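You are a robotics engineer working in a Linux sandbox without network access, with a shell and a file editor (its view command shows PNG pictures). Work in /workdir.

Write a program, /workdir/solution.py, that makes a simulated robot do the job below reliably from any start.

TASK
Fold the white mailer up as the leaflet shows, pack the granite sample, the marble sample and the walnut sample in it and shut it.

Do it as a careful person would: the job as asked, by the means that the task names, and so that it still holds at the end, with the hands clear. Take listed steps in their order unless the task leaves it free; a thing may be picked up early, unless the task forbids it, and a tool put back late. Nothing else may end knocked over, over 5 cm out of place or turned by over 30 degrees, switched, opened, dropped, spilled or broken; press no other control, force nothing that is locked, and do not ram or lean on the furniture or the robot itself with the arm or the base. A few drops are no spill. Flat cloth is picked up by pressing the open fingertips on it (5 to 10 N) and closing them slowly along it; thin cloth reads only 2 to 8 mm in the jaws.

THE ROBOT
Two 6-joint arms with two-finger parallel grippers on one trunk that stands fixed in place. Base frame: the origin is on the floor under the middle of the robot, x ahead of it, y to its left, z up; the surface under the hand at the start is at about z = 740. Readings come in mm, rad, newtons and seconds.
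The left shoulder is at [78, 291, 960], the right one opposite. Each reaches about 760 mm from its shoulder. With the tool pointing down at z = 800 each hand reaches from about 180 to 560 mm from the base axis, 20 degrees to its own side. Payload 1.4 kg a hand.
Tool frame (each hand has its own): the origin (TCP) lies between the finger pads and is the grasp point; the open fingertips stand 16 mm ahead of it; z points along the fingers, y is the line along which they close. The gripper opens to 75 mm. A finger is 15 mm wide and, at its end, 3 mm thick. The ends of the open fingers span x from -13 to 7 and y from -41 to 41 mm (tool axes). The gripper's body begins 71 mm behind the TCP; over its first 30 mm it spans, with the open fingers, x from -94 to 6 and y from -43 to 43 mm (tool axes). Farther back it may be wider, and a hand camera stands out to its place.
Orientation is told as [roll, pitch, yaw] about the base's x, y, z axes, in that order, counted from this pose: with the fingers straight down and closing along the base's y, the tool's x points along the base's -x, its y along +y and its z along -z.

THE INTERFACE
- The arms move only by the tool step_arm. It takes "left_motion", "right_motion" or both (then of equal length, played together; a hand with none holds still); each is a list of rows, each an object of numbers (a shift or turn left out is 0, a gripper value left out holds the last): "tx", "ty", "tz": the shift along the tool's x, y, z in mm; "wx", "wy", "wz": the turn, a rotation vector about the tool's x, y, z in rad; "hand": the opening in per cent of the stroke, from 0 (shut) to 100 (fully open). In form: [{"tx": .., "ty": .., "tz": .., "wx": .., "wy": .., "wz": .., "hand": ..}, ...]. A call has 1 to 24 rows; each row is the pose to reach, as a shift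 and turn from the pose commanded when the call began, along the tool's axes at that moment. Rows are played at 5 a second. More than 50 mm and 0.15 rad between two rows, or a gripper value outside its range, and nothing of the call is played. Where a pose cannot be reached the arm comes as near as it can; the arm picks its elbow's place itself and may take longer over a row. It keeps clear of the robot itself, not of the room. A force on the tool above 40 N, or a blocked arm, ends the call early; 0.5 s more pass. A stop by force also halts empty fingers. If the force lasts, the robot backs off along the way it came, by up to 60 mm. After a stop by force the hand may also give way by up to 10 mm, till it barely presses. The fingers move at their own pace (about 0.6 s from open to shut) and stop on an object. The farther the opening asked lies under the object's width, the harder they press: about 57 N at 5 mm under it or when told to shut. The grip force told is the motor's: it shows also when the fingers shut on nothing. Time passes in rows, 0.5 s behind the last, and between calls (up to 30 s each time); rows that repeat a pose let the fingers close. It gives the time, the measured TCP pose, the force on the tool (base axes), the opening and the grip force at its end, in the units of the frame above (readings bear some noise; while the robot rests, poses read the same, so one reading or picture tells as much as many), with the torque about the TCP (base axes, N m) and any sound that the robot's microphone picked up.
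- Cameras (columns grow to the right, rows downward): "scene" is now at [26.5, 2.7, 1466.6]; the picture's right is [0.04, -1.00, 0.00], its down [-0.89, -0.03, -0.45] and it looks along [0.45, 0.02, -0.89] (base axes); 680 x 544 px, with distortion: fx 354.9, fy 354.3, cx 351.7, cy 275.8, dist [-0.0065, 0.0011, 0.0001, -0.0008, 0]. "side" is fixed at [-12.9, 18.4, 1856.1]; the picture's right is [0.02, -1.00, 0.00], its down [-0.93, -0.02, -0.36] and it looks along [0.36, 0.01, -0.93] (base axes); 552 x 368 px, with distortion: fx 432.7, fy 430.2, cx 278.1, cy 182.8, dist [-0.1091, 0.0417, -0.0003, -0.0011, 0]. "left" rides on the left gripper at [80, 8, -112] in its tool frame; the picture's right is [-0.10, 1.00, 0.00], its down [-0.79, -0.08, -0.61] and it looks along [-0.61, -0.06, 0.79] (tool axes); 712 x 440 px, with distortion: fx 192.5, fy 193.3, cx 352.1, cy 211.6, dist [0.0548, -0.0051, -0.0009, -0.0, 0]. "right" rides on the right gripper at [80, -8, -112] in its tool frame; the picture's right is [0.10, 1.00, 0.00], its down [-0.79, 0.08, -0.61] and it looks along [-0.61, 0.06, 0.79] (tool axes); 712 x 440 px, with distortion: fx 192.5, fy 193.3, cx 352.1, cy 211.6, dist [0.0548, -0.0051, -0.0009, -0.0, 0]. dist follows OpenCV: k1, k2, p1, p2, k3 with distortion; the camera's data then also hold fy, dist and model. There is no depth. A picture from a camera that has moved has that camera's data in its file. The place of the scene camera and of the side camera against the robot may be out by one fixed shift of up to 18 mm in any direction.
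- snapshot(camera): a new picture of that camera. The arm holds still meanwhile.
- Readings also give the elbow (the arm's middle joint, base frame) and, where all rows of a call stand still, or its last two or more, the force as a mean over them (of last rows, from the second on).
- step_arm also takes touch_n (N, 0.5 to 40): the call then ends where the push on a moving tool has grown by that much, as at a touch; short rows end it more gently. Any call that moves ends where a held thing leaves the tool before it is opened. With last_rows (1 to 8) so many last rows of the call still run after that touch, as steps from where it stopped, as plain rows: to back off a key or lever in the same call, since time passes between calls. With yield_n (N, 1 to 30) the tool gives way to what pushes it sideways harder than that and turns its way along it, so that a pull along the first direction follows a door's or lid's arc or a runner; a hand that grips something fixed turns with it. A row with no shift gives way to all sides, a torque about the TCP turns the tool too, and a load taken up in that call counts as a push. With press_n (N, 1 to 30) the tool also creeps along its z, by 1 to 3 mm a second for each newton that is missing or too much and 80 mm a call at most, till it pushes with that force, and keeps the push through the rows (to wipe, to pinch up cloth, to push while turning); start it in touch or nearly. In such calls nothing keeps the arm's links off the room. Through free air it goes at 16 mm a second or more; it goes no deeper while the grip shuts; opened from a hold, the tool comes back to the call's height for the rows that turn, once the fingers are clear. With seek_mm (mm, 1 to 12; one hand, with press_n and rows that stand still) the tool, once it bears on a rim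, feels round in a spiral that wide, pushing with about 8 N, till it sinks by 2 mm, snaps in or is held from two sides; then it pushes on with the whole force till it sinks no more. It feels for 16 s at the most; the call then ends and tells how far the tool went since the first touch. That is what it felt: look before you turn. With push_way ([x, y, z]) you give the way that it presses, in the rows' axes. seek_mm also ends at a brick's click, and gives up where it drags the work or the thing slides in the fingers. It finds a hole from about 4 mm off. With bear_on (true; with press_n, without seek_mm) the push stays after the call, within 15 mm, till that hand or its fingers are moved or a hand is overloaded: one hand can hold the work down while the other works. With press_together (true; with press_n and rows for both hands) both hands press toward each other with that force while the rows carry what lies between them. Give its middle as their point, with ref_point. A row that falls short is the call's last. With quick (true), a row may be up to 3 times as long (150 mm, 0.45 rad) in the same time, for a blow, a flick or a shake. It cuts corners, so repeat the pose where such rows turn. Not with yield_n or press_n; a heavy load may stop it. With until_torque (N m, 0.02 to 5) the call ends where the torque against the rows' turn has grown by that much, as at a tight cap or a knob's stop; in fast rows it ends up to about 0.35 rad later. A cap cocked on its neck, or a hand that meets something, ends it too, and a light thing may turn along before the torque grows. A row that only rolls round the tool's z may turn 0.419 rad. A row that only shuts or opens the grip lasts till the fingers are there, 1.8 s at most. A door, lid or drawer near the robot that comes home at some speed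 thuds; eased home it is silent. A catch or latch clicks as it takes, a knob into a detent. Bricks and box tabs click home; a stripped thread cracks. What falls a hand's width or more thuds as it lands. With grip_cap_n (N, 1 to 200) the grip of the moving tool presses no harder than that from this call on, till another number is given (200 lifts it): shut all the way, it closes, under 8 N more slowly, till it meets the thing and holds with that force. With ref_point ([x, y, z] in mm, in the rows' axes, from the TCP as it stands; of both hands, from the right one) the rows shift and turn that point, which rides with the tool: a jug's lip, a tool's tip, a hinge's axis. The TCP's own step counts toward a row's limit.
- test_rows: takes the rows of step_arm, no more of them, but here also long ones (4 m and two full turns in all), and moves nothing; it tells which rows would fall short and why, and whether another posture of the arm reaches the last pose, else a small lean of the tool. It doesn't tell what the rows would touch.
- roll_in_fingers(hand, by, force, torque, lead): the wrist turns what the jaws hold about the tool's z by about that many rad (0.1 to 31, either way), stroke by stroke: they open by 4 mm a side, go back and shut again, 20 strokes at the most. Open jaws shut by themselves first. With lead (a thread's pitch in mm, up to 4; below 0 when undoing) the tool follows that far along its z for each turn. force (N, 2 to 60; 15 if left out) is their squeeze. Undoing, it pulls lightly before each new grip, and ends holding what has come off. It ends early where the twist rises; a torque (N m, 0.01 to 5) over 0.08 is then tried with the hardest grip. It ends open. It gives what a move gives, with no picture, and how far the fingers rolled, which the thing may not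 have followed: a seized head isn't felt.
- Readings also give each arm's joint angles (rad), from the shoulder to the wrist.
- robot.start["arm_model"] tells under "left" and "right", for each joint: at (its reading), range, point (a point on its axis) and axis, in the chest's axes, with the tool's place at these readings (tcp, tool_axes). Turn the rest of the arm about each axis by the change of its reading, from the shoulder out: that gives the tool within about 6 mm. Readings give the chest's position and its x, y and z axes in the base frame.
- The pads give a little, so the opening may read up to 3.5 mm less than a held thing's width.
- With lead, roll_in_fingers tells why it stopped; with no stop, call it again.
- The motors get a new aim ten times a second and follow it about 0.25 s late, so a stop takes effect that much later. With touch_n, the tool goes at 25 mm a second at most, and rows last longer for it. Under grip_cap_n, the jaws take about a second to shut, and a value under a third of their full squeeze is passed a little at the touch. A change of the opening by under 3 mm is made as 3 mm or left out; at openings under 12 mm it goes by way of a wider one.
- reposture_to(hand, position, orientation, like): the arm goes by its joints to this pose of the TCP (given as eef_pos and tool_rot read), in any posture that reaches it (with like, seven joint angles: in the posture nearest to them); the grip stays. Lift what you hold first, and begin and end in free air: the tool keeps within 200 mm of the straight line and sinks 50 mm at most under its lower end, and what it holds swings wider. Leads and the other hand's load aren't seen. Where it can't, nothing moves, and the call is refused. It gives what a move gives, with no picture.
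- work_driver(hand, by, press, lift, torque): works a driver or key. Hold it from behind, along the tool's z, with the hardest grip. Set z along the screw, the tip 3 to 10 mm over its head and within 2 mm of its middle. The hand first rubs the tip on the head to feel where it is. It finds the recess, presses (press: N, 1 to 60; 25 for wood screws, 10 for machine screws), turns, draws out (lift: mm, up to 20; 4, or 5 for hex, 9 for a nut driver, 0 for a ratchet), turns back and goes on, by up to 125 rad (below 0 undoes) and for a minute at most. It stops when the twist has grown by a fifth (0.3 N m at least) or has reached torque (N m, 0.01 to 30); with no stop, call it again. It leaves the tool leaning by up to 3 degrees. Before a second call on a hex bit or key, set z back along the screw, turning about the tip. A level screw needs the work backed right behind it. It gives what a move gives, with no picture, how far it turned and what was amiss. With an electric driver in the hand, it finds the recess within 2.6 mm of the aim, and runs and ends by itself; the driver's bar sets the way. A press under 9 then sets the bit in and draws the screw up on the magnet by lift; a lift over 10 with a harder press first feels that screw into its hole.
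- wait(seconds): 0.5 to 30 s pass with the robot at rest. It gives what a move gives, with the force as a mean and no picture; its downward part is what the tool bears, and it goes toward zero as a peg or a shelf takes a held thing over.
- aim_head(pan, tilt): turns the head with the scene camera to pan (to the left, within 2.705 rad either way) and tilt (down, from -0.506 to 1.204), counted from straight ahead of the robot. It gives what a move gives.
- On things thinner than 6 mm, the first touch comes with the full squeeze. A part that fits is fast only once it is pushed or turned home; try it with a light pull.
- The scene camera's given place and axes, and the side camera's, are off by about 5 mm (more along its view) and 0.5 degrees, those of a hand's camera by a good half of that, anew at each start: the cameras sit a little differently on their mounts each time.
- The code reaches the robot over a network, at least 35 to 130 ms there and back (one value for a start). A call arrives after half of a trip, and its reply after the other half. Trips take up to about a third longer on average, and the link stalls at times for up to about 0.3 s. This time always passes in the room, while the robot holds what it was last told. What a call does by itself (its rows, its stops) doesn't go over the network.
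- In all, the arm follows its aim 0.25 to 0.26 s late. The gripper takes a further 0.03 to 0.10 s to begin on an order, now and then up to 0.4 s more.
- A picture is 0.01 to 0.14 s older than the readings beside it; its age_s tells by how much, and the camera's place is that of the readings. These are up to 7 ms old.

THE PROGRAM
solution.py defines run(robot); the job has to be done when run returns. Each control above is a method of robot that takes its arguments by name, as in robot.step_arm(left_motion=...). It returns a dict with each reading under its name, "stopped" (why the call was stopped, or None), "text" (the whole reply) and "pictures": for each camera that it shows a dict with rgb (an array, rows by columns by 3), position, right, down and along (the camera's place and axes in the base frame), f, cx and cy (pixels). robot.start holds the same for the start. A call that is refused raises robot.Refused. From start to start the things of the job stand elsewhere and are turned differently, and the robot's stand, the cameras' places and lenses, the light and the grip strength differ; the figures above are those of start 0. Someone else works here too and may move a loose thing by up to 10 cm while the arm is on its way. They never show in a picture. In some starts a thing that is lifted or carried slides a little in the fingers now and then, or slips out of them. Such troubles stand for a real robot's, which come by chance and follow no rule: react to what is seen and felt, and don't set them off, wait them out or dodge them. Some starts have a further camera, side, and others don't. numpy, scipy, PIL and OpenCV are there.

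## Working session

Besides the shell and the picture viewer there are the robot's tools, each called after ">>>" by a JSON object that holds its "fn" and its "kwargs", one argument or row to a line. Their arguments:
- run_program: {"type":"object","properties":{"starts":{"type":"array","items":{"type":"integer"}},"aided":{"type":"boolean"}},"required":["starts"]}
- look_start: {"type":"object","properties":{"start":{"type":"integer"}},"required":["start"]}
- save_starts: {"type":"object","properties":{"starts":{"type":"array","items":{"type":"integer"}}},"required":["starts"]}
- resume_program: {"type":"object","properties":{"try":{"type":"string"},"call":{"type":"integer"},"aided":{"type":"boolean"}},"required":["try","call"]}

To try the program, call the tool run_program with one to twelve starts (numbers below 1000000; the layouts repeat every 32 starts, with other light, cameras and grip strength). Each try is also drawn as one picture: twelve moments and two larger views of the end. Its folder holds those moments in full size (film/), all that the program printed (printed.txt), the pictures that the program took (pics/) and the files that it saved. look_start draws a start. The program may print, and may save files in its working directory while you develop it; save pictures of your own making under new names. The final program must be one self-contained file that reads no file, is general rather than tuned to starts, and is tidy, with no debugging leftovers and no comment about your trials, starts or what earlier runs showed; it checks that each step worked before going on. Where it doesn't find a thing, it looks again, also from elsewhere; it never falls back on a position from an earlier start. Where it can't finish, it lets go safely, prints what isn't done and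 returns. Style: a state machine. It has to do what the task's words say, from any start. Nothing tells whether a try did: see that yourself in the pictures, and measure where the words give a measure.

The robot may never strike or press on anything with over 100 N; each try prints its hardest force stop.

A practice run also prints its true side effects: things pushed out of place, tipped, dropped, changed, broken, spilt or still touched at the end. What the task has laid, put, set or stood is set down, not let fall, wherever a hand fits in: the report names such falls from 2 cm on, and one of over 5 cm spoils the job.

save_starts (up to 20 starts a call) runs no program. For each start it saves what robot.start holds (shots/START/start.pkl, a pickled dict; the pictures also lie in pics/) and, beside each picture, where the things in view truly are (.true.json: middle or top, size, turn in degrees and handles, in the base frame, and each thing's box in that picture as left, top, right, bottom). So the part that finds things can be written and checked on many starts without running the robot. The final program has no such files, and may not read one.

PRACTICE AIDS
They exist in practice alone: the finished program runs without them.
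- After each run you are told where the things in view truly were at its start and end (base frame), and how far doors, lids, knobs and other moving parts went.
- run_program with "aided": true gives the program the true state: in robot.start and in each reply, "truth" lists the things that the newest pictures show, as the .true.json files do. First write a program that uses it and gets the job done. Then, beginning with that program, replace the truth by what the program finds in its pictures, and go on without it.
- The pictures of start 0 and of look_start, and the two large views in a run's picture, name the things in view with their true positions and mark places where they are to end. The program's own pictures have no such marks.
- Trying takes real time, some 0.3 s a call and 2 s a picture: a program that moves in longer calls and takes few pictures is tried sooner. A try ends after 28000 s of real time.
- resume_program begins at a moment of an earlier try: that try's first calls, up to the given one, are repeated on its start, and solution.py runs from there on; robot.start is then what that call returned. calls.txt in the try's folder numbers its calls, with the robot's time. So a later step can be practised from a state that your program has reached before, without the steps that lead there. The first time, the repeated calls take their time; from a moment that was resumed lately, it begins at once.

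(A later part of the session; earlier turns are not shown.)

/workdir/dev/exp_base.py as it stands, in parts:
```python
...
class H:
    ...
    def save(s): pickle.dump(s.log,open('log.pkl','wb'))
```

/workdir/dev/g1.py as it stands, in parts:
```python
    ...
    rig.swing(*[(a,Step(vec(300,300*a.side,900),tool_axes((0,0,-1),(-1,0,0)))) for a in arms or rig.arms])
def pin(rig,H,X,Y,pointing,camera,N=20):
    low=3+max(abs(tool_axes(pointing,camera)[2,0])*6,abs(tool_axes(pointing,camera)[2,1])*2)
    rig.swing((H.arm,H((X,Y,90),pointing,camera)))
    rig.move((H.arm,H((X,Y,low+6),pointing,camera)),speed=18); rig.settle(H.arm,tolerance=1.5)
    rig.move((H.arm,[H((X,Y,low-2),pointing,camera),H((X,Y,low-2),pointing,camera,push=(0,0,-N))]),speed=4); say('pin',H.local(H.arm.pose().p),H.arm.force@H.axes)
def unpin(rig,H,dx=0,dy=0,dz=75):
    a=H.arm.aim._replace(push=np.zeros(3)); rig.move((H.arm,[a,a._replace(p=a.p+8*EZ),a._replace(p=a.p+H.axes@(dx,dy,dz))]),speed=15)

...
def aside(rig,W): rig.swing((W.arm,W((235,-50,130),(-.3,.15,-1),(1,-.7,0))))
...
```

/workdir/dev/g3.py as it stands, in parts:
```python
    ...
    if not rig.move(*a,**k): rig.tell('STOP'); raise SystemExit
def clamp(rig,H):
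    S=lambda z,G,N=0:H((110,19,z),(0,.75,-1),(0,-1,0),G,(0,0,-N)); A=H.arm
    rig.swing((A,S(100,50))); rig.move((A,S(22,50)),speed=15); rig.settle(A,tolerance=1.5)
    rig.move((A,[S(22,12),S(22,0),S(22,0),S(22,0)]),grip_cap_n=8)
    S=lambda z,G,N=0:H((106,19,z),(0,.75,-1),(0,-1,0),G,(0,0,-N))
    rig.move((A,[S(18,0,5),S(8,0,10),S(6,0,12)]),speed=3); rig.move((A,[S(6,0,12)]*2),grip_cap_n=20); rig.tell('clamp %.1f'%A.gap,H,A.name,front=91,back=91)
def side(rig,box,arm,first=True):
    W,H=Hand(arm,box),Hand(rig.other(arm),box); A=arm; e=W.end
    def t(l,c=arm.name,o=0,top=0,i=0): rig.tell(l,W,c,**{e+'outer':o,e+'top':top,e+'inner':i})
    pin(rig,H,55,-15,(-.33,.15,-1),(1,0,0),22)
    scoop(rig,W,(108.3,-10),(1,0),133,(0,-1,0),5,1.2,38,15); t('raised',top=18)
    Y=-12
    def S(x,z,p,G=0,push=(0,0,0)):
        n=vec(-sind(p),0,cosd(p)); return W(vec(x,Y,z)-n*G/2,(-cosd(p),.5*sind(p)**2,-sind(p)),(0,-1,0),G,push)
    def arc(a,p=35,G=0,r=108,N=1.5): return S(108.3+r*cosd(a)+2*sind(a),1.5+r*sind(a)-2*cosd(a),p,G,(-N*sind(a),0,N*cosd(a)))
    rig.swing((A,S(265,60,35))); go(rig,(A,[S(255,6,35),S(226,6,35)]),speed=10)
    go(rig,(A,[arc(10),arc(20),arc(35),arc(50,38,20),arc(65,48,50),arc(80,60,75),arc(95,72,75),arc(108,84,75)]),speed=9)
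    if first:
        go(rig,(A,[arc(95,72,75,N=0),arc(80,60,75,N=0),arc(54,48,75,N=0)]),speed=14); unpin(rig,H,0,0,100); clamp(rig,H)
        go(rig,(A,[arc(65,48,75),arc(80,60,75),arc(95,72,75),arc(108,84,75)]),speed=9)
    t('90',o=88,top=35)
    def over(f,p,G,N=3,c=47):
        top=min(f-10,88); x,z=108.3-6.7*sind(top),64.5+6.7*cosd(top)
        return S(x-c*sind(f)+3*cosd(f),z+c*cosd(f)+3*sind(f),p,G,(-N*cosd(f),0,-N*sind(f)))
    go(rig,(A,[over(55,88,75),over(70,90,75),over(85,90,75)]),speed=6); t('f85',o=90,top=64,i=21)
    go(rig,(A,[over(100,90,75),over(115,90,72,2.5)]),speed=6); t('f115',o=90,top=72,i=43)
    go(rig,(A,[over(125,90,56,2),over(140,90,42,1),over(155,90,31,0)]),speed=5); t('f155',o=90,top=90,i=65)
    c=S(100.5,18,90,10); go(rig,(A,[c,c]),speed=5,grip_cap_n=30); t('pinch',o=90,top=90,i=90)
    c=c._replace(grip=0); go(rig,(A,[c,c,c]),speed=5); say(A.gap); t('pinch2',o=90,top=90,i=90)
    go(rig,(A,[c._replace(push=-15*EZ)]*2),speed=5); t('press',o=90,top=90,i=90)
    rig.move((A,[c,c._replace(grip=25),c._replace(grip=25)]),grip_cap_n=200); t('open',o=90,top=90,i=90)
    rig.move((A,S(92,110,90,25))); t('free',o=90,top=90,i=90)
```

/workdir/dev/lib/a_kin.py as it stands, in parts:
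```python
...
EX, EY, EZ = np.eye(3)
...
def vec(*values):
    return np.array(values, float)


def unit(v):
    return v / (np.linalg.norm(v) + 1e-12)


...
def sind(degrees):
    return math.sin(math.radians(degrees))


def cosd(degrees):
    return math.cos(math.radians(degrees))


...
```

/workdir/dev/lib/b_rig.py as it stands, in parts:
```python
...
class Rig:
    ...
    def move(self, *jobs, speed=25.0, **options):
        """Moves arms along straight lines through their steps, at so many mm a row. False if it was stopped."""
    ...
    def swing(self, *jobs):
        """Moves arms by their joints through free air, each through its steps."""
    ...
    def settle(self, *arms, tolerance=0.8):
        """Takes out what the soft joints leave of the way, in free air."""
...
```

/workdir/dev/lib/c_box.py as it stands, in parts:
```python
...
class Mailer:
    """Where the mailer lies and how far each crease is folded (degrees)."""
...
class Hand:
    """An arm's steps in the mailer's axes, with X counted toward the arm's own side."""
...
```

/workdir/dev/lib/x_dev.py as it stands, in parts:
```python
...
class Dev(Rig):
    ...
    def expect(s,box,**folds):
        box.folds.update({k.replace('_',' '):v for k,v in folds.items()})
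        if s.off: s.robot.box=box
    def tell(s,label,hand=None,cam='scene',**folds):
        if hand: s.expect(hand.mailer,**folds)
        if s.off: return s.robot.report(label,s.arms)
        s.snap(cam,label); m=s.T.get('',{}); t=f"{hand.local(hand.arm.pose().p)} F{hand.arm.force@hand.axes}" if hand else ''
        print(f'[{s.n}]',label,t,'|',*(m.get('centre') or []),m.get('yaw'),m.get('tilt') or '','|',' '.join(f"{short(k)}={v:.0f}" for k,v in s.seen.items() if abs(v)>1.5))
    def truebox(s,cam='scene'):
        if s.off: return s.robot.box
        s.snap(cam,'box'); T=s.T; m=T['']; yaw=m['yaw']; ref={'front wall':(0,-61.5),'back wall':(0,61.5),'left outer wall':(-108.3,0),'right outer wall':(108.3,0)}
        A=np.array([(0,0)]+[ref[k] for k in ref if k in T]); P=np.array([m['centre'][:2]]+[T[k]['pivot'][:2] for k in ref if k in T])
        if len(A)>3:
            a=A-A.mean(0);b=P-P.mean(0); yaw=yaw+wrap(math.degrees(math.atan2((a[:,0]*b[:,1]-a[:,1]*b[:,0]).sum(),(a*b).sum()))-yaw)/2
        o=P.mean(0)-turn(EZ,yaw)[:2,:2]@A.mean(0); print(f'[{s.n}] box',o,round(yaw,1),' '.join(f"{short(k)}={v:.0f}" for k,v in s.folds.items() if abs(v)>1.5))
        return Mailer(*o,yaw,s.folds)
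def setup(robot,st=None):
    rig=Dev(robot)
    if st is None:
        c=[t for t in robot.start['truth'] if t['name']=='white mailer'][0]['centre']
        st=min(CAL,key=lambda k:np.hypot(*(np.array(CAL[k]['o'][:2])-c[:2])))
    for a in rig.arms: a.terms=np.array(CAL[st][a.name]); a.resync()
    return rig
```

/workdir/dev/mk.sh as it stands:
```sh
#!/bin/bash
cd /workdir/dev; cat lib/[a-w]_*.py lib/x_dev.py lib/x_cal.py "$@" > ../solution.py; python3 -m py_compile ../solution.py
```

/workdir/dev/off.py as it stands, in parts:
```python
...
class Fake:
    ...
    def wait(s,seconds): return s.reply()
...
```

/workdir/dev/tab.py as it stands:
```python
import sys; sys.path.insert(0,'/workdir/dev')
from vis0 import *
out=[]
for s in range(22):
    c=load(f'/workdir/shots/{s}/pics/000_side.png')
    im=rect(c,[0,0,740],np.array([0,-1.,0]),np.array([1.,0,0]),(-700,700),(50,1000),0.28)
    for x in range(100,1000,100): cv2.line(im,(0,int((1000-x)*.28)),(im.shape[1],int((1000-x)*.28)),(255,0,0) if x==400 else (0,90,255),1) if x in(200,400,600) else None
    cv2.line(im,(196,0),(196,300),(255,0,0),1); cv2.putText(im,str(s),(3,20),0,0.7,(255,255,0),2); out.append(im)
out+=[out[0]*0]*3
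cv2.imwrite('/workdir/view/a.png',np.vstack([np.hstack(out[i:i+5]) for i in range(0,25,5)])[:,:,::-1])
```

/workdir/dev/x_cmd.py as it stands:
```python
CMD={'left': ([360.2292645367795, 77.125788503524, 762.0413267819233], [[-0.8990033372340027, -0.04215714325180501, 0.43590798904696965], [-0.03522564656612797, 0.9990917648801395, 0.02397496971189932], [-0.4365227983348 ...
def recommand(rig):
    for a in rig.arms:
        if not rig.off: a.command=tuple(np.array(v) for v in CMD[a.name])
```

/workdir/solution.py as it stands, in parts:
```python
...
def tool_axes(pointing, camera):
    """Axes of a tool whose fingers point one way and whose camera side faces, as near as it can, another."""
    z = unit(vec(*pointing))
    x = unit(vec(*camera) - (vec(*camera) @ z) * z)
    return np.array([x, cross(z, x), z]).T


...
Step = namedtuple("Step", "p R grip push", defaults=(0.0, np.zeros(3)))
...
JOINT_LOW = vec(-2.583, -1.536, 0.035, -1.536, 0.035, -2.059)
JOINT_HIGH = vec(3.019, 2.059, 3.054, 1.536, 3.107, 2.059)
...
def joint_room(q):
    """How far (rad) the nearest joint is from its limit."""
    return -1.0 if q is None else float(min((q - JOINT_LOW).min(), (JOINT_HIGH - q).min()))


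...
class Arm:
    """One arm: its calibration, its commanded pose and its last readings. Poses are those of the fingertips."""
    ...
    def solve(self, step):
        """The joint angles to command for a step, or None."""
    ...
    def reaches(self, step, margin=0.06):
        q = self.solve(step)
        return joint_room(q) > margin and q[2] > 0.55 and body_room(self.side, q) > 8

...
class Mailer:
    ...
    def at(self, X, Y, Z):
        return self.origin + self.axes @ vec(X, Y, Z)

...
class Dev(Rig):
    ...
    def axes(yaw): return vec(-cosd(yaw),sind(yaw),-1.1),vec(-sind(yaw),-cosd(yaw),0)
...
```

>>> {"fn": "resume_program", "kwargs": {
  "try": "048_start0",
  "call": 241,
  "aided": true
}}

```text
start 0: the program ran to its end; ended at 482 s after 19 calls; force stops 0; side effects: sample box is still touched; picture: runs/049_start0/film.png
truly, at the start (base frame, mm): white mailer middle [340.0, -38.0, 741.0], turned -83.0 degrees; granite sample middle [283.0, 331.0, 749.0], turned -8.0 degrees; white mailer inside top [344.0, -37.0, 743.0], turned -83.0 degrees; marble sample middle [475.0, 270.0, 749.0], turned -80.0 degrees; walnut sample middle [514.0, -388.0, 749.0], turned 160.0 degrees; white mailer right front ear middle [266.0, -180.0, 741.0], turned to -0.0 degrees (shut 90.0, open 0.0); white mailer right outer wall middle [358.0, -176.0, 741.0], turned to 0.0 degrees (shut 90.0, open 0.0); white mailer right wall top middle [362.0, -211.0, 741.0], turned to 0.0 degrees (shut 90.0, open 0.0); white mailer front wall middle [248.0, -49.0, 741.0], turned to 0.0 degrees (shut 90.0, open 0.0); white mailer left inner wall middle [313.0, 170.0, 741.0], turned to 0.0 degrees (shut 90.0, open 0.0); white mailer right inner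 wall middle [366.0, -245.0, 741.0], turned to 0.0 degrees (shut 90.0, open 0.0); white mailer left wall top middle [318.0, 136.0, 741.0], turned to 0.0 degrees (shut 90.0, open 0.0); white mailer left outer wall middle [322.0, 101.0, 741.0], turned to 0.0 degrees (shut 90.0, open 0.0); white mailer right back ear middle [448.0, -157.0, 741.0], turned to 0.0 degrees (shut 90.0, open 0.0); white mailer left front ear middle [232.0, 82.0, 741.0], turned to -0.0 degrees (shut 90.0, open 0.0); white mailer back wall middle [432.0, -26.0, 741.0], turned to -0.0 degrees (shut 90.0, open 0.0)
truly, at the end (base frame, mm): white mailer middle [383.0, -22.0, 741.0], turned -90.0 degrees; granite sample middle [283.0, 331.0, 749.0], turned -8.0 degrees; white mailer inside top [387.0, -22.0, 743.0], turned -90.0 degrees; marble sample middle [475.0, 270.0, 749.0], turned -80.0 degrees; walnut sample middle [514.0, -388.0, 749.0], turned 160.0 degrees; white mailer right front ear middle [350.0, -124.0, 771.0], turned to 94.2 degrees (shut 90.0, open 0.0); white mailer right back ear middle [418.0, -127.0, 773.0], turned to 89.0 degrees (shut 90.0, open 0.0); white mailer front wall middle [322.0, -22.0, 773.0], turned to 91.2 degrees (shut 90.0, open 0.0); white mailer right outer wall middle [383.0, -162.0, 742.0], turned to 0.0 degrees (shut 90.0, open 0.0); white mailer back wall middle [446.0, -22.0, 773.0], turned to 88.0 degrees (shut 90.0, open 0.0); white mailer left lid wing middle [451.0, 99.0, 865.0], turned to -0.1 degrees (shut 90.0, open 0.0); white mailer left wall top middle [384.0, 84.0, 804.0], turned to 91.3 degrees (shut 90.0, open 0.0); white mailer right wall top middle [383.0, -197.0, 742.0], turned to 0.0 degrees (shut 90.0, open 0.0); white mailer left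 outer wall middle [384.0, 87.0, 773.0], turned to 89.6 degrees (shut 90.0, open 0.0); white mailer left inner wall middle [384.0, 80.0, 773.0], turned to 88.1 degrees (shut 90.0, open 0.0); white mailer left front ear middle [350.0, 84.0, 771.0], turned to 89.6 degrees (shut 90.0, open 0.0)
truly, parts that move: white mailer right front ear turns from 90 (shut) to 0 (open) degrees: -0 at the start, -0 to 94.2 on the way, 94.2 at the end; white mailer right outer wall turns from 90 (shut) to 0 (open) degrees: 0 at the start, 0 to 0 on the way, 0 at the end; white mailer right wall top turns from 90 (shut) to 0 (open) degrees: 0 at the start, 0 to 0 on the way, 0 at the end; white mailer front wall turns from 90 (shut) to 0 (open) degrees: 0 at the start, 0 to 91.2 on the way, 91.2 at the end; white mailer left inner wall turns from 90 (shut) to 0 (open) degrees: 0 at the start, 0 to 110.1 on the way, 88.1 at the end; white mailer right inner wall turns from 90 (shut) to 0 (open) degrees: 0 at the start, 0 to 0 on the way, 0 at the end; white mailer left wall top turns from 90 (shut) to 0 (open) degrees: 0 at the start, 0 to 98.9 on the way, 91.3 at the end; white mailer left outer wall turns from 90 (shut) to 0 (open) degrees: 0 at the start, 0 to 90.4 on the way, 89.6 at the end
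[2] free gap 35.6 [107.2  -5.9  89.6] F[-0.3  0.4 -2.8] | 383.0 -22.0 741.0 -90.0  | lt=78 rfe=94 li=101 lo=90 front=91 rbe=89 lfe=90 back=84
[3] free gap 35.6 [107.2  -5.9  89.6] F[-0.3  0.4 -2.8] | 383.0 -22.0 741.0 -90.0  | lt=78 rfe=94 li=101 lo=90 front=91 rbe=89 lfe=90 back=84
   [8] ['heard: click, click']
[9] press 3 gap 0.0 [105.7  -5.9  67.6] F[-0.2  1.4  6.3] | 383.0 -22.0 741.0 -90.0  | lt=80 rfe=94 li=99 lo=90 lfe=90 rbe=89 front=91 back=87
[11] press 8 gap 0.0 [106.1  -6.   67. ] F[-1.3  2.9 10.5] | 383.0 -22.0 741.0 -90.0  | lt=80 rfe=94 li=99 lo=90 lfe=90 rbe=89 front=91 back=87
[13] press 15 gap 0.0 [106.2  -6.5  65.7] F[-0.   1.3 17.4] | 383.0 -22.0 741.0 -90.0  | lt=86 rfe=94 li=93 lo=90 lfe=90 rbe=89 front=91 back=87
[15] press 25 gap 0.0 [106.8  -9.   62.7] F[ 0.4  0.2 26. ] | 383.0 -22.0 741.0 -90.0  | lt=92 rfe=94 li=88 lo=90 lfe=90 rbe=89 front=91 back=87
[17] off gap 0.0 [105.3  -5.1  99.6] F[ 0.1 -0.2 -1.9] | 383.0 -22.0 741.0 -90.0  | rfe=94 lt=91 rbe=89 front=91 li=88 lo=90 lfe=90 back=88
[19] aside gap 0.0 [190.6  -1.1 119.3] F[ 0.3 -0.4 -0.3] | 383.0 -22.0 741.0 -90.0  | rfe=94 rbe=89 front=91 back=88 lt=91 lo=90 li=88 lfe=90
```

```bash
cd /workdir/dev
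cat off.py; cat cmd.py; cat lib/x_cal.py | cut -c1-200; python3 ../dev/tab.py 2>/dev/null | head -30
```

```text
# offline kinematic + clearance check of /workdir/solution.py: python3 dev/off.py x y yaw
import sys,pickle
exec(open('/workdir/solution.py').read())
from scipy.spatial import cKDTree
def cloud(g,side):
    P=[];tag=[]
    for s in range(0,72,6):
        xb=np.interp(s,[0,51,71],[-6,-50,-90]); t=np.interp(s,[0,26,71],[2,9,22])
        for x in np.linspace(xb,6,max(2,int((6-xb)/10))):
            for sg in(1,-1): P+= [(x,sg*(g/2+t),-s),(x,sg*g/2,-s)]; tag+=['tip' if s<25 else 'finger']*2
    for s in(87,102,117):
        for x in np.linspace(-94,6,8):
            for y in np.linspace(-43,43,7): P.append((x,y,-s)); tag.append('body')
    for s in range(125,220,15):
        for a in range(0,360,30): r=32 if s<160 else 42; P.append((-44+r*cosd(a),r*sind(a),-s)); tag.append('motor')
    for d in np.array(np.meshgrid(*[[-1,0,1]]*3)).reshape(3,-1).T: P.append(vec(80,8*side,-132)+d*16); tag.append('cam')
    for t in np.linspace(0,1,6): P.append(vec(-10,0,-150)*t+vec(70,8*side,-140)*(1-t)); tag.append('cam')
    return np.array(P),np.array(tag)
GRID={}
for n,(par,cr,way,poly) in PANELS.items():
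    c=np.array(poly,np.float32); lo,hi=c.min(0),c.max(0)
    g=[(x,y,1.5) for x in np.arange(lo[0],hi[0]+1,4) for y in np.arange(lo[1],hi[1]+1,4) if cv2.pointPolygonTest(c,(float(x),float(y)),False)>=0]
    GRID[n]=np.array(g+[(*p,1.5) for p in poly])
class Fake:
    offline=True; Refused=RuntimeError
    def __init__(s,box):
        st=pickle.load(open('/workdir/shots/0/start.pkl','rb')); s.box=box; s.worst={}
        s.pose={n:(vec(*st[n+'_eef_pos']),Rotation.from_euler('xyz',st[n+'_tool_rot']).as_matrix()@DOWN) for n in('left','right')}; s.gap=dict(left=75,right=75)
        s.start=s.reply(); s.rows=0
    def reply(s):
        r=dict(stopped=None,text='',clock=0,truth=[dict(name='white mailer',centre=[340,-38,741])])
        for n,(p,R) in s.pose.items():
            q=inverse(1 if n=='left' else -1,p,R)
            r.update({n+'_eef_pos':list(p),n+'_tool_rot':list(Rotation.from_matrix(R@DOWN.T).as_euler('xyz')),n+'_joint angles':list(np.insert(q,2,0)),n+'_contact_force':[0,0,0],n+'_finger_gap':s.gap[n],n+'_finger_force':0})
        return r
    def note(s,k,v):
        if v<s.worst.get(k,1e9): s.worst[k]=v
    def clouds(s):
        C={}
        for n,(p,R) in s.pose.items():
            side=1 if n=='left' else -1; q=inverse(side,p,R); pts=forward(side,q)[2]; s.note(n[0]+' joints',joint_room(q)*100)
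            a=Arm(n); a.terms=np.array(CAL[0][n]); p,R=a.true_tcp(q)
            P,tag=cloud(s.gap[n],side); P=(P+TIP)@R.T+p
            for i,j,r in((2,3,38),(3,4,42)):
                ax=unit(pts[j]-pts[i]); u=unit(cross(ax,EZ+.01)); v=cross(ax,u)
                Q=[pts[i]+(pts[j]-pts[i])*t+r*(u*cosd(b)+v*sind(b)) for t in np.linspace(0,1.1,14 if i==2 else 5) for b in range(0,360,40)]
                P=np.vstack([P,Q]); tag=np.concatenate([tag,['arm']*len(Q)])
            C[n]=P,tag
            s.note(n[0]+' table',P[(tag!='tip')&(tag!='finger'),2].min()-740); s.note(n[0]+' keepout',body_room(side,q))
        return C
    def sweep(s,C):
        for pn,g in GRID.items():
            T=cKDTree(s.box.points(pn,g))
            for n,(P,tag) in C.items():
                d=T.query(P,distance_upper_bound=30)[0]
                if d.min()<12: s.note(f'SWING {n[0]}.{tag[d.argmin()]}~{short(pn)}',d.min())
    def step_arm(s,**k):
        f=sys._getframe(); free=False
        while f: free|=f.f_code.co_name=='swing'; f=f.f_back
        base=dict(s.pose); N=len(k.get('left_motion') or k['right_motion']); s.rows+=N
        for i in range(N):
            for n in s.pose:
                if n+'_motion' in k:
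                    r=k[n+'_motion'][i]; p,R=base[n]; s.pose[n]=p+R@[r['tx'],r['ty'],r['tz']],R@rot([r['wx'],r['wy'],r['wz']]); s.gap[n]=r['hand']*.75
            if i%2==0 or i==N-1: C=s.clouds(); s.note('hands',cKDTree(C['left'][0]).query(C['right'][0])[0].min()); free and s.sweep({n:c for n,c in C.items() if n+'_motion' in k})
        return s.reply()
    def wait(s,seconds): return s.reply()
    def report(s,label,arms=()):
        C=s.clouds()
        for a in arms: P,tag=cloud(a.aim.grip,a.side); C[a.name][0][:len(P)]=P@a.aim.R.T+a.aim.p
        out=[f'{k}={v:.0f}' for k,v in s.worst.items() if v<(8 if 'joints' in k else 20)]; s.worst={}
        for pn,g in GRID.items():
            T=cKDTree(s.box.points(pn,g))
            for n,(P,tag) in C.items():
                d=T.query(P)[0]
                for t in('finger','body','motor','cam','arm'):
                    if d[tag==t].min()<(5 if t=='finger' else 9): out.append(f'{n[0]}.{t}~{short(pn)}')
        z=[np.round(s.box.axes.T@a.aim.R[:,2],1).tolist() for a in arms]
        print(label,z,*out)
a=[float(v) for v in sys.argv[1:4]] or [375,0,-90]
f=Fake(Mailer(*a)); run(f); print('rows',f.rows)
import sys,pickle
e=[e for e in pickle.load(open(f'/workdir/runs/{sys.argv[1]}/log.pkl','rb')) if e['n']==int(sys.argv[2])][0]
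open('/workdir/dev/x_cmd.py','w').write('CMD='+repr({k:(p.tolist(),R.tolist()) for k,(p,R) in e['command'].items()})+'''
def recommand(rig):
    for a in rig.arms:
        if not rig.off: a.command=tuple(np.array(v) for v in CMD[a.name])
''')
CAL={0: {'o': [339.92, -37.49, 740.0], 'yaw': -82.7, 'left': [-0.00555, 0.00136, -0.00301, -0.02744, -0.02056, -0.04631, -0.0, 0.00044, -0.00014, 0.00324, 0.00294, 0.00224, -0.0, 1e-05, -2e-05, 0.0014
```

```bash
cd /workdir/dev; python3 - <<'E'
s=open('g3.py').read()
i=s.index("def clamp"); j=s.index("def side"); s=s[:i]+s[j:]
i=s.index("    if first:"); j=s.index("    t('90'"); s=s[:i]+s[j:]
i=s.index("    c=S(100.5,18")
s=s[:i]+'''    def C(z,G,g=None): return W((109.8-G/2,-12,z),(0,.5,-1),(0,-1,0),G if g is None else g)
    rig.move((A,[C(22,34),C(12,36),C(10,36)]),speed=4); rig.settle(A); t('low',o=90,top=90,i=65)
    rig.move((A,[C(10.5,28),C(11,20),C(12,14),C(12,9,5),C(12,9,5)]),speed=4,grip_cap_n=30); t('pinch %.1f'%A.gap,o=90,top=90,i=90)
    rig.move((A,[C(12,9,14),C(12,9,24),C(30,9,36),C(90,9,36)]),speed=10,grip_cap_n=200); t('open',o=90,top=90,i=90)
    def D(z,N=0): return W((105,-5,z),(0,.2,-1),(0,-1,0),0,(0,0,-N))
    rig.move((A,[D(90),D(74)]),speed=10); rig.settle(A)
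    rig.move((A,[D(66,3),D(66,22),D(66,22),D(66),D(100)]),speed=4); t('free',o=90,top=90,i=90)
    aside(rig,W); unpin(rig,H,40,0,110); aside(rig,H)
'''
s=s.replace(",first=True","")
open('g3.py','w').write(s)
E
cat > g4.py <<'E'
def hold(rig,H,N=25):
    pin(rig,H,0,-25,(-.6,.3,-1),(1,0,0),N)
def unwing(rig,W):
    A=W.arm; t=lambda l,c='scene',**k:rig.tell(l,W,c,**k)
    def S(a,G,w=22,up=0):
        out=vec(cosd(a),-sind(a),0); return W(vec(97,61.5,128+up)+out*w,-out*cosd(45)-EZ*sind(45),out,G)
    rig.swing((A,S(35,40,70,50))); rig.move((A,S(35,40)),speed=12); rig.move((A,[S(35,0)]*3),grip_cap_n=30); t('pinch %.1f'%A.gap,right_wing=35)
    rig.move((A,[S(a,0) for a in(20,0,-20,-40)]),speed=8); t('back',right_wing=-35); rig.wait(3)
    rig.move((A,[S(-20,0),S(-5,0),S(-5,40),S(-5,40),S(-5,40,70,50)]),speed=12,grip_cap_n=200); t('free',right_wing=0)
def tuck(rig,W,g=30,peak=112):
    A=W.arm; t=lambda l,c='scene',**k:rig.tell(l,W,c,**k)
    def S(f,G,back=0):
        p=-f*.12; u=vec(0,-sind(p+f),cosd(p+f)); P=-EX*cosd(g)-u*sind(g)
        return W(vec(70,61.5-120*sind(p),64.5+120*cosd(p))+u*24-P*back,P,-u,G)
    rig.swing((A,S(0,45,70))); rig.move((A,S(0,45)),speed=12); rig.move((A,[S(0,0)]*3)); t('pinch %.1f'%A.gap)
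    rig.move((A,[S(f,0) for f in(15,30,45,60)]),speed=8); t('60',tuck=55,lid=-7)
    rig.move((A,[S(f,0) for f in(75,90,100,peak)]),speed=8); t('peak',tuck=peak,lid=-13); rig.wait(4)
    rig.move((A,[S(90,0),S(68,0),S(68,30),S(68,30),S(68,30,70)]),speed=14); t('free',tuck=66,lid=-3)
def wing(rig,W,peak=168):
    A=W.arm; name=W.end+'wing'; t=lambda l,c='scene',**k:rig.tell(l,W,c,**k)
    def S(a,N=0,gap=0,w=36):
        out,n=vec(cosd(a),-sind(a),0),vec(-sind(a),-cosd(a),0); y=np.interp(a,[0,90,168],[0,15,48])
        P,C=vec(-cosd(y)*cosd(30),sind(y)*cosd(30),-sind(30)),vec(-sind(y),-cosd(y),0)
        return W(vec(97,61.5,104)+out*w-n*(1.5+gap+6*abs(C@n)),P,C,0,n*N)
    rig.swing((A,S(0,0,30,110))); rig.move((A,[S(0,0,22),S(0,0,8)]),speed=15); t('behind')
    rig.move((A,[S(0,2),S(15,4.5),S(30,5),S(45,4)]),speed=6); t('45',**{name:45})
    rig.move((A,[S(a,3.5) for a in(60,75,90,105,120)]),speed=8); t('120',**{name:120})
    rig.move((A,[S(a,3.5) for a in(135,150,160,peak)]),speed=8); t('peak',**{name:peak}); rig.wait(6)
    rig.move((A,[S(a) for a in(150,130,110,95)]+[S(90,0,60)]),speed=14); t('free',**{name:97})
def shut(rig,W,H):
    A=W.arm; t=lambda l,c='scene',**k:rig.tell(l,W,c,**k)
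    def V(p,f,r=28,up=0,wide=0,push=1):
        c=np.interp(p,[0,70,90],[-12,38,30]); K=vec(0,61.5-120*sind(p),64.5+120*cosd(p)); a=p+f
        df,nf,nl=vec(0,-sind(a),cosd(a)),vec(0,cosd(a),sind(a)),vec(0,cosd(p),sind(p)); e=vec(0,cosd(c),sind(c)); P=vec(0,sind(c),-cosd(c))
        G=(r*sind(f)+1.5-1.5*cosd(f))/cosd(p-c); lean=np.interp(p,[0,60],[.7,.3])
        return W(K+r*df+1.5*nf+e*G/2+25*EX-P*up,P-lean*EX,EX,G+wide,-push*(nf*np.clip((f-66)/7,0,6)+nl*min(2,p/8)))
    pin(rig,H,105,-15,(-.65,.1,-1),(0,-1,0),22,63)
    rig.swing((A,V(0,70,28,45,20,0))); rig.move((A,[V(0,70,28,0,20,0),V(0,85,28,0,14),V(0,98,28,0,8)]),speed=6); t('grip',tuck=98,lid=0)
    rig.move((A,[V(p,100) for p in(5,15,25)]),speed=6); t('25',tuck=100,lid=25)
    rig.move((A,[V(35,104),V(45,110),V(54,114)]),speed=6); t('54',tuck=114,lid=54)
    rig.move((A,[V(60,114),V(66,112),V(73,106,24)]),speed=6); t('73',tuck=106,lid=73)
    def D(p,N):
        c=30; e=vec(0,cosd(c),sind(c)); at=vec(25,61.5-100*sind(p),66+100*cosd(p))
        return W(at-e*30,vec(-.3,sind(c),-cosd(c)),EX,60,(0,0,-N))
    rig.move((A,[D(76,2),D(82,4),D(90,8)]),speed=5); t('90',tuck=90,lid=90)
    rig.move((A,[D(90,16)]*2)); t('press'); rig.wait(5)
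    rig.move((A,[D(90,0),D(50,0)]),speed=6); t('free'); rig.wait(5); t('later')
E
sed -i 's/^def pin(rig,H,X,Y,pointing,camera,N=20):/def pin(rig,H,X,Y,pointing,camera,N=20,Z=0):/; s/low=3+max(abs(tool_axes/low=Z+3+max(abs(tool_axes/; s/rig.swing((H.arm,H((X,Y,90),pointing,camera)))/rig.swing((H.arm,H((X,Y,max(90,Z+50)),pointing,camera)))/' g1.py
cat > f9.py <<'E'
def run(robot):
    rig=setup(robot,0)
    try:
        box=Mailer(383.3,-21.7,-90); L,R=Hand(rig.left,box),Hand(rig.right,box)
        rig.expect(box,front=91,back=89,left_outer=90,left_top=90,left_inner=90,left_front_ear=90,left_back_ear=90,right_front_ear=90,right_back_ear=90,right_wing=37)
        if rig.off: aside(rig,L); aside(rig,R); rig.tell('go')
        else: unpin(rig,R,40,0,110); aside(rig,R)
        hold(rig,L); unwing(rig,R); aside(rig,R); unpin(rig,L,40,0,110)
        side(rig,box,rig.right); box=rig.truebox()
        if not rig.off: return
        hold(rig,L); tuck(rig,R); wing(rig,R); aside(rig,R); unpin(rig,L,40,-20,110); aside(rig,L)
        hold(rig,R); wing(rig,L); aside(rig,L); unpin(rig,R,20,-30,100); aside(rig,R)
        shut(rig,R,L)
    finally: rig.save()
E
./mk.sh g1.py g2.py g3.py g4.py f9.py; python3 off.py 383.3 -21.7 -90
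```

```text
go [[0.3, 0.1, -0.9], [-0.3, 0.1, -0.9]]
pinch 0.0 [[0.5, 0.2, -0.8], [-0.6, 0.4, -0.7]] l.finger~front l.body~front l.cam~lo l.cam~lt r.finger~rwTraceback (most recent call last):
  File "/workdir/dev/off.py", line 81, in <module>
    f=Fake(Mailer(*a)); run(f); print('rows',f.rows)
                        ~~~^^^
  File "<string>", line 660, in run
  File "<string>", line 613, in unwing
  File "<string>", line 253, in move
  File "<string>", line 274, in play
  File "<string>", line 309, in spaced
Trouble: the right hand can't reach [ 456. -137.  868.]
```

```bash
cd /workdir/dev; python3 - <<'E'
s=open('g4.py').read()
i=s.index("def hold"); j=s.index("def tuck")
s='''def hold(rig,H,N=25):
    pin(rig,H,12,-14,(-.36,.22,-1),(1,0,0),N)
def unwing(rig,W):
    A=W.arm; t=lambda l,c='scene',**k:rig.tell(l,W,c,**k)
    def S(a,N=0,gap=0,w=38,Z=104):
        out,n=vec(cosd(a),-sind(a),0),vec(sind(a),cosd(a),0); y=np.interp(a,[-45,40],[35,60])
        return W(vec(97,61.5,Z)+out*w-n*(4+gap),(-cosd(y),sind(y),-.75),(cosd(y),-sind(y),0),0,n*N)
    rig.swing((A,S(40,0,25,80,130))); rig.move((A,S(40,0,12)),speed=15); t('front')
    rig.move((A,[S(30,1),S(10,3),S(-10,4),S(-30,4),S(-50,4)]),speed=7); t('back',right_wing=-35,lid=-8); rig.wait(4)
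    rig.move((A,[S(-25),S(0),S(15,0,15),S(15,0,25,90,120)]),speed=14); t('free',right_wing=0,lid=0)
'''+s[j:]
open('g4.py','w').write(s)
E
./mk.sh g1.py g2.py g3.py g4.py f9.py; python3 off.py 383.3 -21.7 -90
```

```text
go [[0.3, 0.1, -0.9], [-0.3, 0.1, -0.9]]
front [[0.3, 0.2, -0.9], [-0.4, 0.7, -0.6]]
back [[0.3, 0.2, -0.9], [-0.7, 0.5, -0.6]]
free [[0.3, 0.2, -0.9], [-0.5, 0.6, -0.6]]
[105.1  43.   71.6] [[0.3, 0.1, -0.9], [-0.2, -0.0, -1.0]]
raised [[0.3, 0.1, -0.9], [-0.2, -0.0, -1.0]]
90 [[0.3, 0.1, -0.9], [-0.1, 0.4, -0.9]] r table=19
f85 [[0.3, 0.1, -0.9], [-0.0, 0.4, -0.9]]
f115 [[0.3, 0.1, -0.9], [-0.0, 0.4, -0.9]]
f155 [[0.3, 0.1, -0.9], [-0.0, 0.4, -0.9]] r.finger~ro r.finger~rt
low [[0.3, 0.1, -0.9], [-0.0, 0.4, -0.9]] r.finger~rfe r.finger~ro r.finger~rt
pinch 5.0 [[0.3, 0.1, -0.9], [-0.0, 0.4, -0.9]] r.finger~rfe r.finger~ro r.finger~rt r.finger~ri
open [[0.3, 0.1, -0.9], [-0.0, 0.4, -0.9]]
free [[0.3, 0.1, -0.9], [0.0, 0.2, -1.0]] r.finger~lid r.body~tuck
pinch 0.0 [[0.3, 0.2, -0.9], [-0.9, 0.0, -0.5]] SWING r.finger~lid=8 SWING r.body~tuck=2 SWING r.finger~rw=10
60 [[0.3, 0.2, -0.9], [-0.9, 0.4, -0.3]] r.finger~tuckTraceback (most recent call last):
  File "/workdir/dev/off.py", line 81, in <module>
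    f=Fake(Mailer(*a)); run(f); print('rows',f.rows)
                        ~~~^^^
  File "<string>", line 664, in run
  File "<string>", line 623, in tuck
  File "<string>", line 253, in move
  File "<string>", line 274, in play
  File "<string>", line 309, in spaced
Trouble: the right hand can't reach [446. -92. 923.]
```

```bash
cd /workdir/dev; cat > /tmp/k.py <<'E'
exec(open('/workdir/solution.py').read())
for x0 in (360,385,410):
  box=Mailer(x0,-20,-90); A=Arm('right'); W=Hand(A,box)
  for sg in(-1,1):
    for g in(-15,0,15,30,45,60,75,90):
        s=''
        for al in range(-30,135,10):
            u=vec(0,-sind(al),cosd(al)); P=-EX*cosd(g)-u*sind(g); C=sg*(u*cosd(g)-EX*sind(g))
            st=Step(box.at(70,75,184)+W.axes@u*24,tool_axes(W.axes@P,W.axes@C)); q=A.solve(st)
            s+=' .' if q is None else (' #' if A.reaches(st) else ' %d'%np.argmin(np.minimum(q-JOINT_LOW,JOINT_HIGH-q)) if joint_room(q)<.06 else ' k')
        print(x0,sg,'%3d'%g,s)
E
python3 /tmp/k.py
```

```text
360 -1 -15  3 3 3 3 3 3 3 3 3 3 3 3 3 3 3 3 #
360 -1   0  4 4 4 4 4 4 4 4 4 4 4 3 3 3 3 3 5
360 -1  15  # # # # # # # # # # # # 3 3 3 3 3
360 -1  30  3 # # # # # # # # # # 3 3 3 3 3 3
360 -1  45  . 3 # # # # # # # # # # 3 3 3 3 3
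360 -1  60  . 3 # # # # # # # # # # 3 3 3 3 3
360 -1  75  . . 3 # # # # # # # # # 3 3 3 3 3
360 -1  90  . . . 3 # # # # # # # # 3 3 3 3 3
360 1 -15  3 3 3 3 3 3 3 3 3 3 3 3 3 3 3 3 3
360 1   0  5 5 5 5 5 5 5 5 5 5 4 4 4 4 4 4 4
360 1  15  # # # # # # # # # # # # # 3 3 3 3
360 1  30  # # # # # # # # # # # # 3 3 3 3 3
360 1  45  3 # # # # # # # # # # # 3 3 3 3 3
360 1  60  3 3 # # # # # # # # # # 3 3 3 3 3
360 1  75  . 3 3 # # # # # # # # # 3 3 3 3 3
360 1  90  . . 3 # 5 5 5 5 5 # # # 3 3 3 3 3
385 -1 -15  3 3 3 3 3 3 3 3 3 3 3 3 3 3 3 3 #
385 -1   0  4 4 4 4 4 4 4 4 4 4 4 4 3 3 3 3 5
385 -1  15  # # # # # # # # # # # # 3 3 3 3 3
385 -1  30  3 # # # # # # # # # # # 3 3 3 3 3
385 -1  45  . 3 # # # # # # # # # # 3 3 3 3 3
385 -1  60  . . 3 # # # # # # # # # 3 3 3 3 3
385 -1  75  . . . # # # # # # # # # 3 3 3 3 3
385 -1  90  . . . 3 # # # # # # # # 3 3 3 3 3
385 1 -15  3 3 3 3 3 3 3 3 3 3 . . . . 3 3 3
385 1   0  5 5 5 5 5 5 5 5 5 5 4 4 4 4 4 4 4
385 1  15  # # # # # # # # # # # # # 3 3 3 3
385 1  30  3 # # # # # # # # # # # 3 3 3 3 3
385 1  45  3 # # # # # # # # # # # 3 3 3 3 3
385 1  60  . 3 # # # # # # # # # # 3 3 3 3 3
385 1  75  . . 3 # # # # # # # # # 3 3 3 3 3
385 1  90  . . . 3 # 5 5 5 # # # # 3 3 3 3 3
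410 -1 -15  3 3 3 3 3 3 3 3 3 3 3 3 3 3 3 3 3
410 -1   0  4 4 4 4 4 4 4 4 4 4 4 4 4 4 3 5 5
410 -1  15  3 # # # # # # # # # # # 3 3 3 3 3
410 -1  30  . 3 # # # # # # # # # # 3 3 3 3 3
410 -1  45  . . # # # # # # # # # # 3 3 3 3 3
410 -1  60  . . . # # # # # # # # # 3 3 3 3 3
410 -1  75  . . . 3 # # # # # # # # 3 3 3 3 3
410 -1  90  . . . . # # # # # # # # 3 3 3 3 3
410 1 -15  3 3 3 3 3 3 3 3 . . . . . . . . 3
410 1   0  5 5 5 5 5 5 5 5 5 5 4 4 4 4 4 4 4
410 1  15  # # # # # # # # # # # # # 3 3 3 3
410 1  30  3 # # # # # # # # # # # # 3 3 3 3
410 1  45  . 3 # # # # # # # # # # 3 3 3 3 3
410 1  60  . . # # # # # # # # # # 3 3 3 3 3
410 1  75  . . 3 # # # # # # # # # 3 3 3 3 3
410 1  90  . . . 3 # # # # # # # # 3 3 3 3 3
```

```bash
cd /workdir/dev; python3 - <<'E'
s=open('g3.py').read()
s=s.replace("W((105,-5,z),(0,.2,-1)","W((105,-12,z),(0,.5,-1)").replace("D(74)]","D(77)]").replace("D(66,3),D(66,22),D(66,22),D(66)","D(68,3),D(67,22),D(67,22),D(68)")
open('g3.py','w').write(s)
s=open('g4.py').read()
i=s.index("def tuck"); j=s.index("def wing")
s=s[:i]+'''def tuck(rig,W,g=20):
    A=W.arm; t=lambda l,c='scene',**k:rig.tell(l,W,c,**k)
    def S(f,p,G=0,back=0):
        u=vec(0,-sind(p+f),cosd(p+f)); P=-EX*cosd(g)-u*sind(g)
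        return W(vec(68,61.5-120*sind(p),64.5+120*cosd(p))+u*22-P*back,P,-u,G)
    rig.swing((A,S(0,-3,50,130))); rig.move((A,S(0,-3,50)),speed=15); rig.move((A,[S(0,-3)]*3),grip_cap_n=200); t('pinch %.1f'%A.gap)
    rig.move((A,[S(f,-f*.27) for f in(15,30,45,60)]),speed=8); t('60',tuck=60,lid=-16)
    rig.move((A,[S(f,-f*.27) for f in(75,90,100,112)]),speed=8); t('peak',tuck=112,lid=-30); rig.wait(4)
    rig.move((A,[S(90,-22),S(68,-10),S(64,14)]),speed=12); t('forward',tuck=66,lid=14); rig.wait(1)
    rig.move((A,[S(66,0),S(66,0,30),S(66,0,30),S(66,0,30,100)]),speed=14); t('free',tuck=66,lid=0)
'''+s[j:]
i=s.index("def shut")
s=s[:i]+'''def shut(rig,W,H):
    A=W.arm; t=lambda l,c='scene',**k:rig.tell(l,W,c,**k)
    pin(rig,H,105,-15,(-.65,.1,-1),(0,-1,0),22,63)
    def B(p,N=0,gap=0,X=40):
        u,n=vec(0,-sind(p),cosd(p)),vec(0,cosd(p),sind(p))
        return W(vec(X,61.5,64.5)+u*104+n*(8+gap),(-1,.15,-.62),(0,-1,0),0,-n*N)
    rig.swing((A,B(-12,0,15,200))); rig.move((A,B(-12,0,15))); t('behind')
    rig.move((A,[B(0,1),B(15,3),B(30,3),B(45,2.5),B(65,2.5)]),speed=10); t('65',lid=65); rig.wait(2)
    rig.move((A,[B(50),B(30),B(25,0,20)]),speed=14); t('rest',lid=36)
    def V(p,f,r=28,up=0,wide=0,push=1):
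        c=np.interp(p,[35,70],[12,38]); K=vec(0,61.5-120*sind(p),64.5+120*cosd(p)); a=p+f
        df,nf,nl=vec(0,-sind(a),cosd(a)),vec(0,cosd(a),sind(a)),vec(0,cosd(p),sind(p)); e=vec(0,cosd(c),sind(c)); P=unit(vec(-.4,sind(c),-cosd(c)))
        G=(r*sind(f)+1.5-1.5*cosd(f))/cosd(p-c)
        return W(K+r*df+1.5*nf+e*G/2-10*EX-P*up,P,EX,G+wide,-push*(nf*np.clip((f-66)/7,0,6)+nl*2))
    rig.move((A,V(36,70,28,50,24,0))); rig.move((A,[V(36,70,28,0,24,0),V(38,85,28,0,14),V(42,100,28,0,6)]),speed=6); t('grip',tuck=98,lid=42)
    rig.move((A,[V(48,110),V(54,114)]),speed=6); t('54',tuck=114,lid=54)
    rig.move((A,[V(60,114),V(66,112),V(73,106,24)]),speed=6); t('73',tuck=106,lid=73)
    def D(p,N):
        c=30; e=vec(0,cosd(c),sind(c)); at=vec(-10,61.5-100*sind(p),67+100*cosd(p))
        return W(at-e*30,vec(-.4,sind(c),-cosd(c)),EX,60,(0,0,-N))
    rig.move((A,[D(76,2),D(82,4),D(90,8)]),speed=5); t('90',tuck=90,lid=90)
    rig.move((A,[D(90,16)]*2)); t('press'); rig.wait(5)
    rig.move((A,[D(90,0),D(50,0)]),speed=6); t('free'); rig.wait(5); t('later')
'''
open('g4.py','w').write(s)
E
./mk.sh g1.py g2.py g3.py g4.py f9.py; python3 off.py 383.3 -21.7 -90 | tail -n +14
```

```text
free [[0.3, 0.1, -0.9], [-0.0, 0.4, -0.9]]Traceback (most recent call last):
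  File "/workdir/dev/off.py", line 81, in <module>
    f=Fake(Mailer(*a)); run(f); print('rows',f.rows)
                        ~~~^^^
  File "<string>", line 670, in run
  File "<string>", line 621, in tuck
  File "<string>", line 270, in swing
  File "<string>", line 274, in play
  File "<string>", line 309, in spaced
Trouble: the right hand can't reach [ 455. -212.  991.]
```

```bash
cd /workdir/dev; sed -i 's/+u\*22-P\*back,P,-u,G)/+u*22+vec(1,-.15,-.1)*back,P,-u,G)/; s/S(0,-3,50,130)/S(0,-3,50,105)/' g4.py; ./mk.sh g1.py g2.py g3.py g4.py f9.py; python3 off.py 383.3 -21.7 -90 | tail -n +14
```

```text
free [[0.3, 0.1, -0.9], [-0.0, 0.4, -0.9]]
pinch 0.0 [[0.3, 0.2, -0.9], [-0.9, -0.0, -0.3]] r joints=6
60 [[0.3, 0.2, -0.9], [-0.9, 0.2, -0.2]]
peak [[0.3, 0.2, -0.9], [-0.9, 0.3, -0.0]] r.finger~tuck
forward [[0.3, 0.2, -0.9], [-0.9, 0.3, -0.1]] l.motor~tuck l.arm~tuck r.finger~tuck
free [[0.3, 0.2, -0.9], [-0.9, 0.3, -0.1]]
behind [[0.3, 0.2, -0.9], [-0.9, 0.0, -0.5]]
45 [[0.3, 0.2, -0.9], [-0.9, 0.1, -0.5]]
120 [[0.3, 0.2, -0.9], [-0.8, 0.4, -0.5]]
peak [[0.3, 0.2, -0.9], [-0.6, 0.6, -0.5]]
free [[0.3, 0.2, -0.9], [-0.8, 0.2, -0.5]]
behind [[0.9, -0.0, -0.5], [-0.3, 0.2, -0.9]] SWING r.finger~tuck=6 SWING r.body~tuck=2 SWING r.finger~rw=7
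45 [[0.9, 0.1, -0.5], [-0.3, 0.2, -0.9]]
120 [[0.8, 0.4, -0.5], [-0.3, 0.2, -0.9]]
peak [[0.6, 0.6, -0.5], [-0.3, 0.2, -0.9]]
free [[0.8, 0.2, -0.5], [-0.3, 0.2, -0.9]]
behind [[0.5, 0.1, -0.8], [-0.8, 0.1, -0.5]]
65 [[0.5, 0.1, -0.8], [-0.8, 0.1, -0.5]]
rest [[0.5, 0.1, -0.8], [-0.8, 0.1, -0.5]]
grip [[0.5, 0.1, -0.8], [-0.4, 0.3, -0.9]]
54 [[0.5, 0.1, -0.8], [-0.4, 0.4, -0.8]]
73 [[0.5, 0.1, -0.8], [-0.4, 0.6, -0.7]]
90 [[0.5, 0.1, -0.8], [-0.4, 0.5, -0.8]]
press [[0.5, 0.1, -0.8], [-0.4, 0.5, -0.8]]
free [[0.5, 0.1, -0.8], [-0.4, 0.5, -0.8]]
later [[0.5, 0.1, -0.8], [-0.4, 0.5, -0.8]]
rows 849
```

```bash
cd /workdir/dev; python3 - <<'E'
s=open('g4.py').read()
s=s.replace("    pin(rig,H,12,-14,(-.36,.22,-1),(1,0,0),N)","    P=(-.36,.3,-1); rig.swing((H.arm,[H((170,-85,115),P,(1,-.3,0)),H((30,-55,95),P,(1,0,0))])); pin(rig,H,12,-8,P,(1,0,0),N)")
s=s.replace("def unwing","def leave(rig,H):\n    unpin(rig,H,10,-30,85); rig.move((H.arm,H((170,-85,115),(-.36,.3,-1),(1,-.3,0)))); aside(rig,H)\ndef unwing")
open('g4.py','w').write(s)
s=open('g1.py').read()
s=s.replace("H((X,Y,max(90,Z+50)),pointing,camera)","H((X,Y-(20 if pointing[1]>.25 else 0),max(80,Z+50)),pointing,camera)")
open('g1.py','w').write(s)
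s=open('f9.py').read()
s=s.replace("        if not rig.off: return\n","        L,R=Hand(rig.left,box),Hand(rig.right,box)\n").replace("unpin(rig,L,40,-20,110); aside(rig,L)","leave(rig,L)").replace("unpin(rig,R,20,-30,100); aside(rig,R)","leave(rig,R); box=rig.truebox(); L,R=Hand(rig.left,box),Hand(rig.right,box)")
open('f9.py','w').write(s)
E
./mk.sh g1.py g2.py g3.py g4.py f9.py; python3 off.py 383.3 -21.7 -90 | grep -E '~|='
```

```text
90 [[0.3, 0.1, -0.9], [-0.1, 0.4, -0.9]] r table=19
f155 [[0.3, 0.1, -0.9], [-0.0, 0.4, -0.9]] r.finger~ro r.finger~rt
low [[0.3, 0.1, -0.9], [-0.0, 0.4, -0.9]] r.finger~rfe r.finger~ro r.finger~rt
pinch 5.0 [[0.3, 0.1, -0.9], [-0.0, 0.4, -0.9]] r.finger~rfe r.finger~ro r.finger~rt r.finger~ri
pinch 0.0 [[0.3, 0.3, -0.9], [-0.9, -0.0, -0.3]] r joints=6
peak [[0.3, 0.3, -0.9], [-0.9, 0.3, -0.0]] r.finger~tuck
forward [[0.3, 0.3, -0.9], [-0.9, 0.3, -0.1]] l.motor~tuck r.finger~tuck
```

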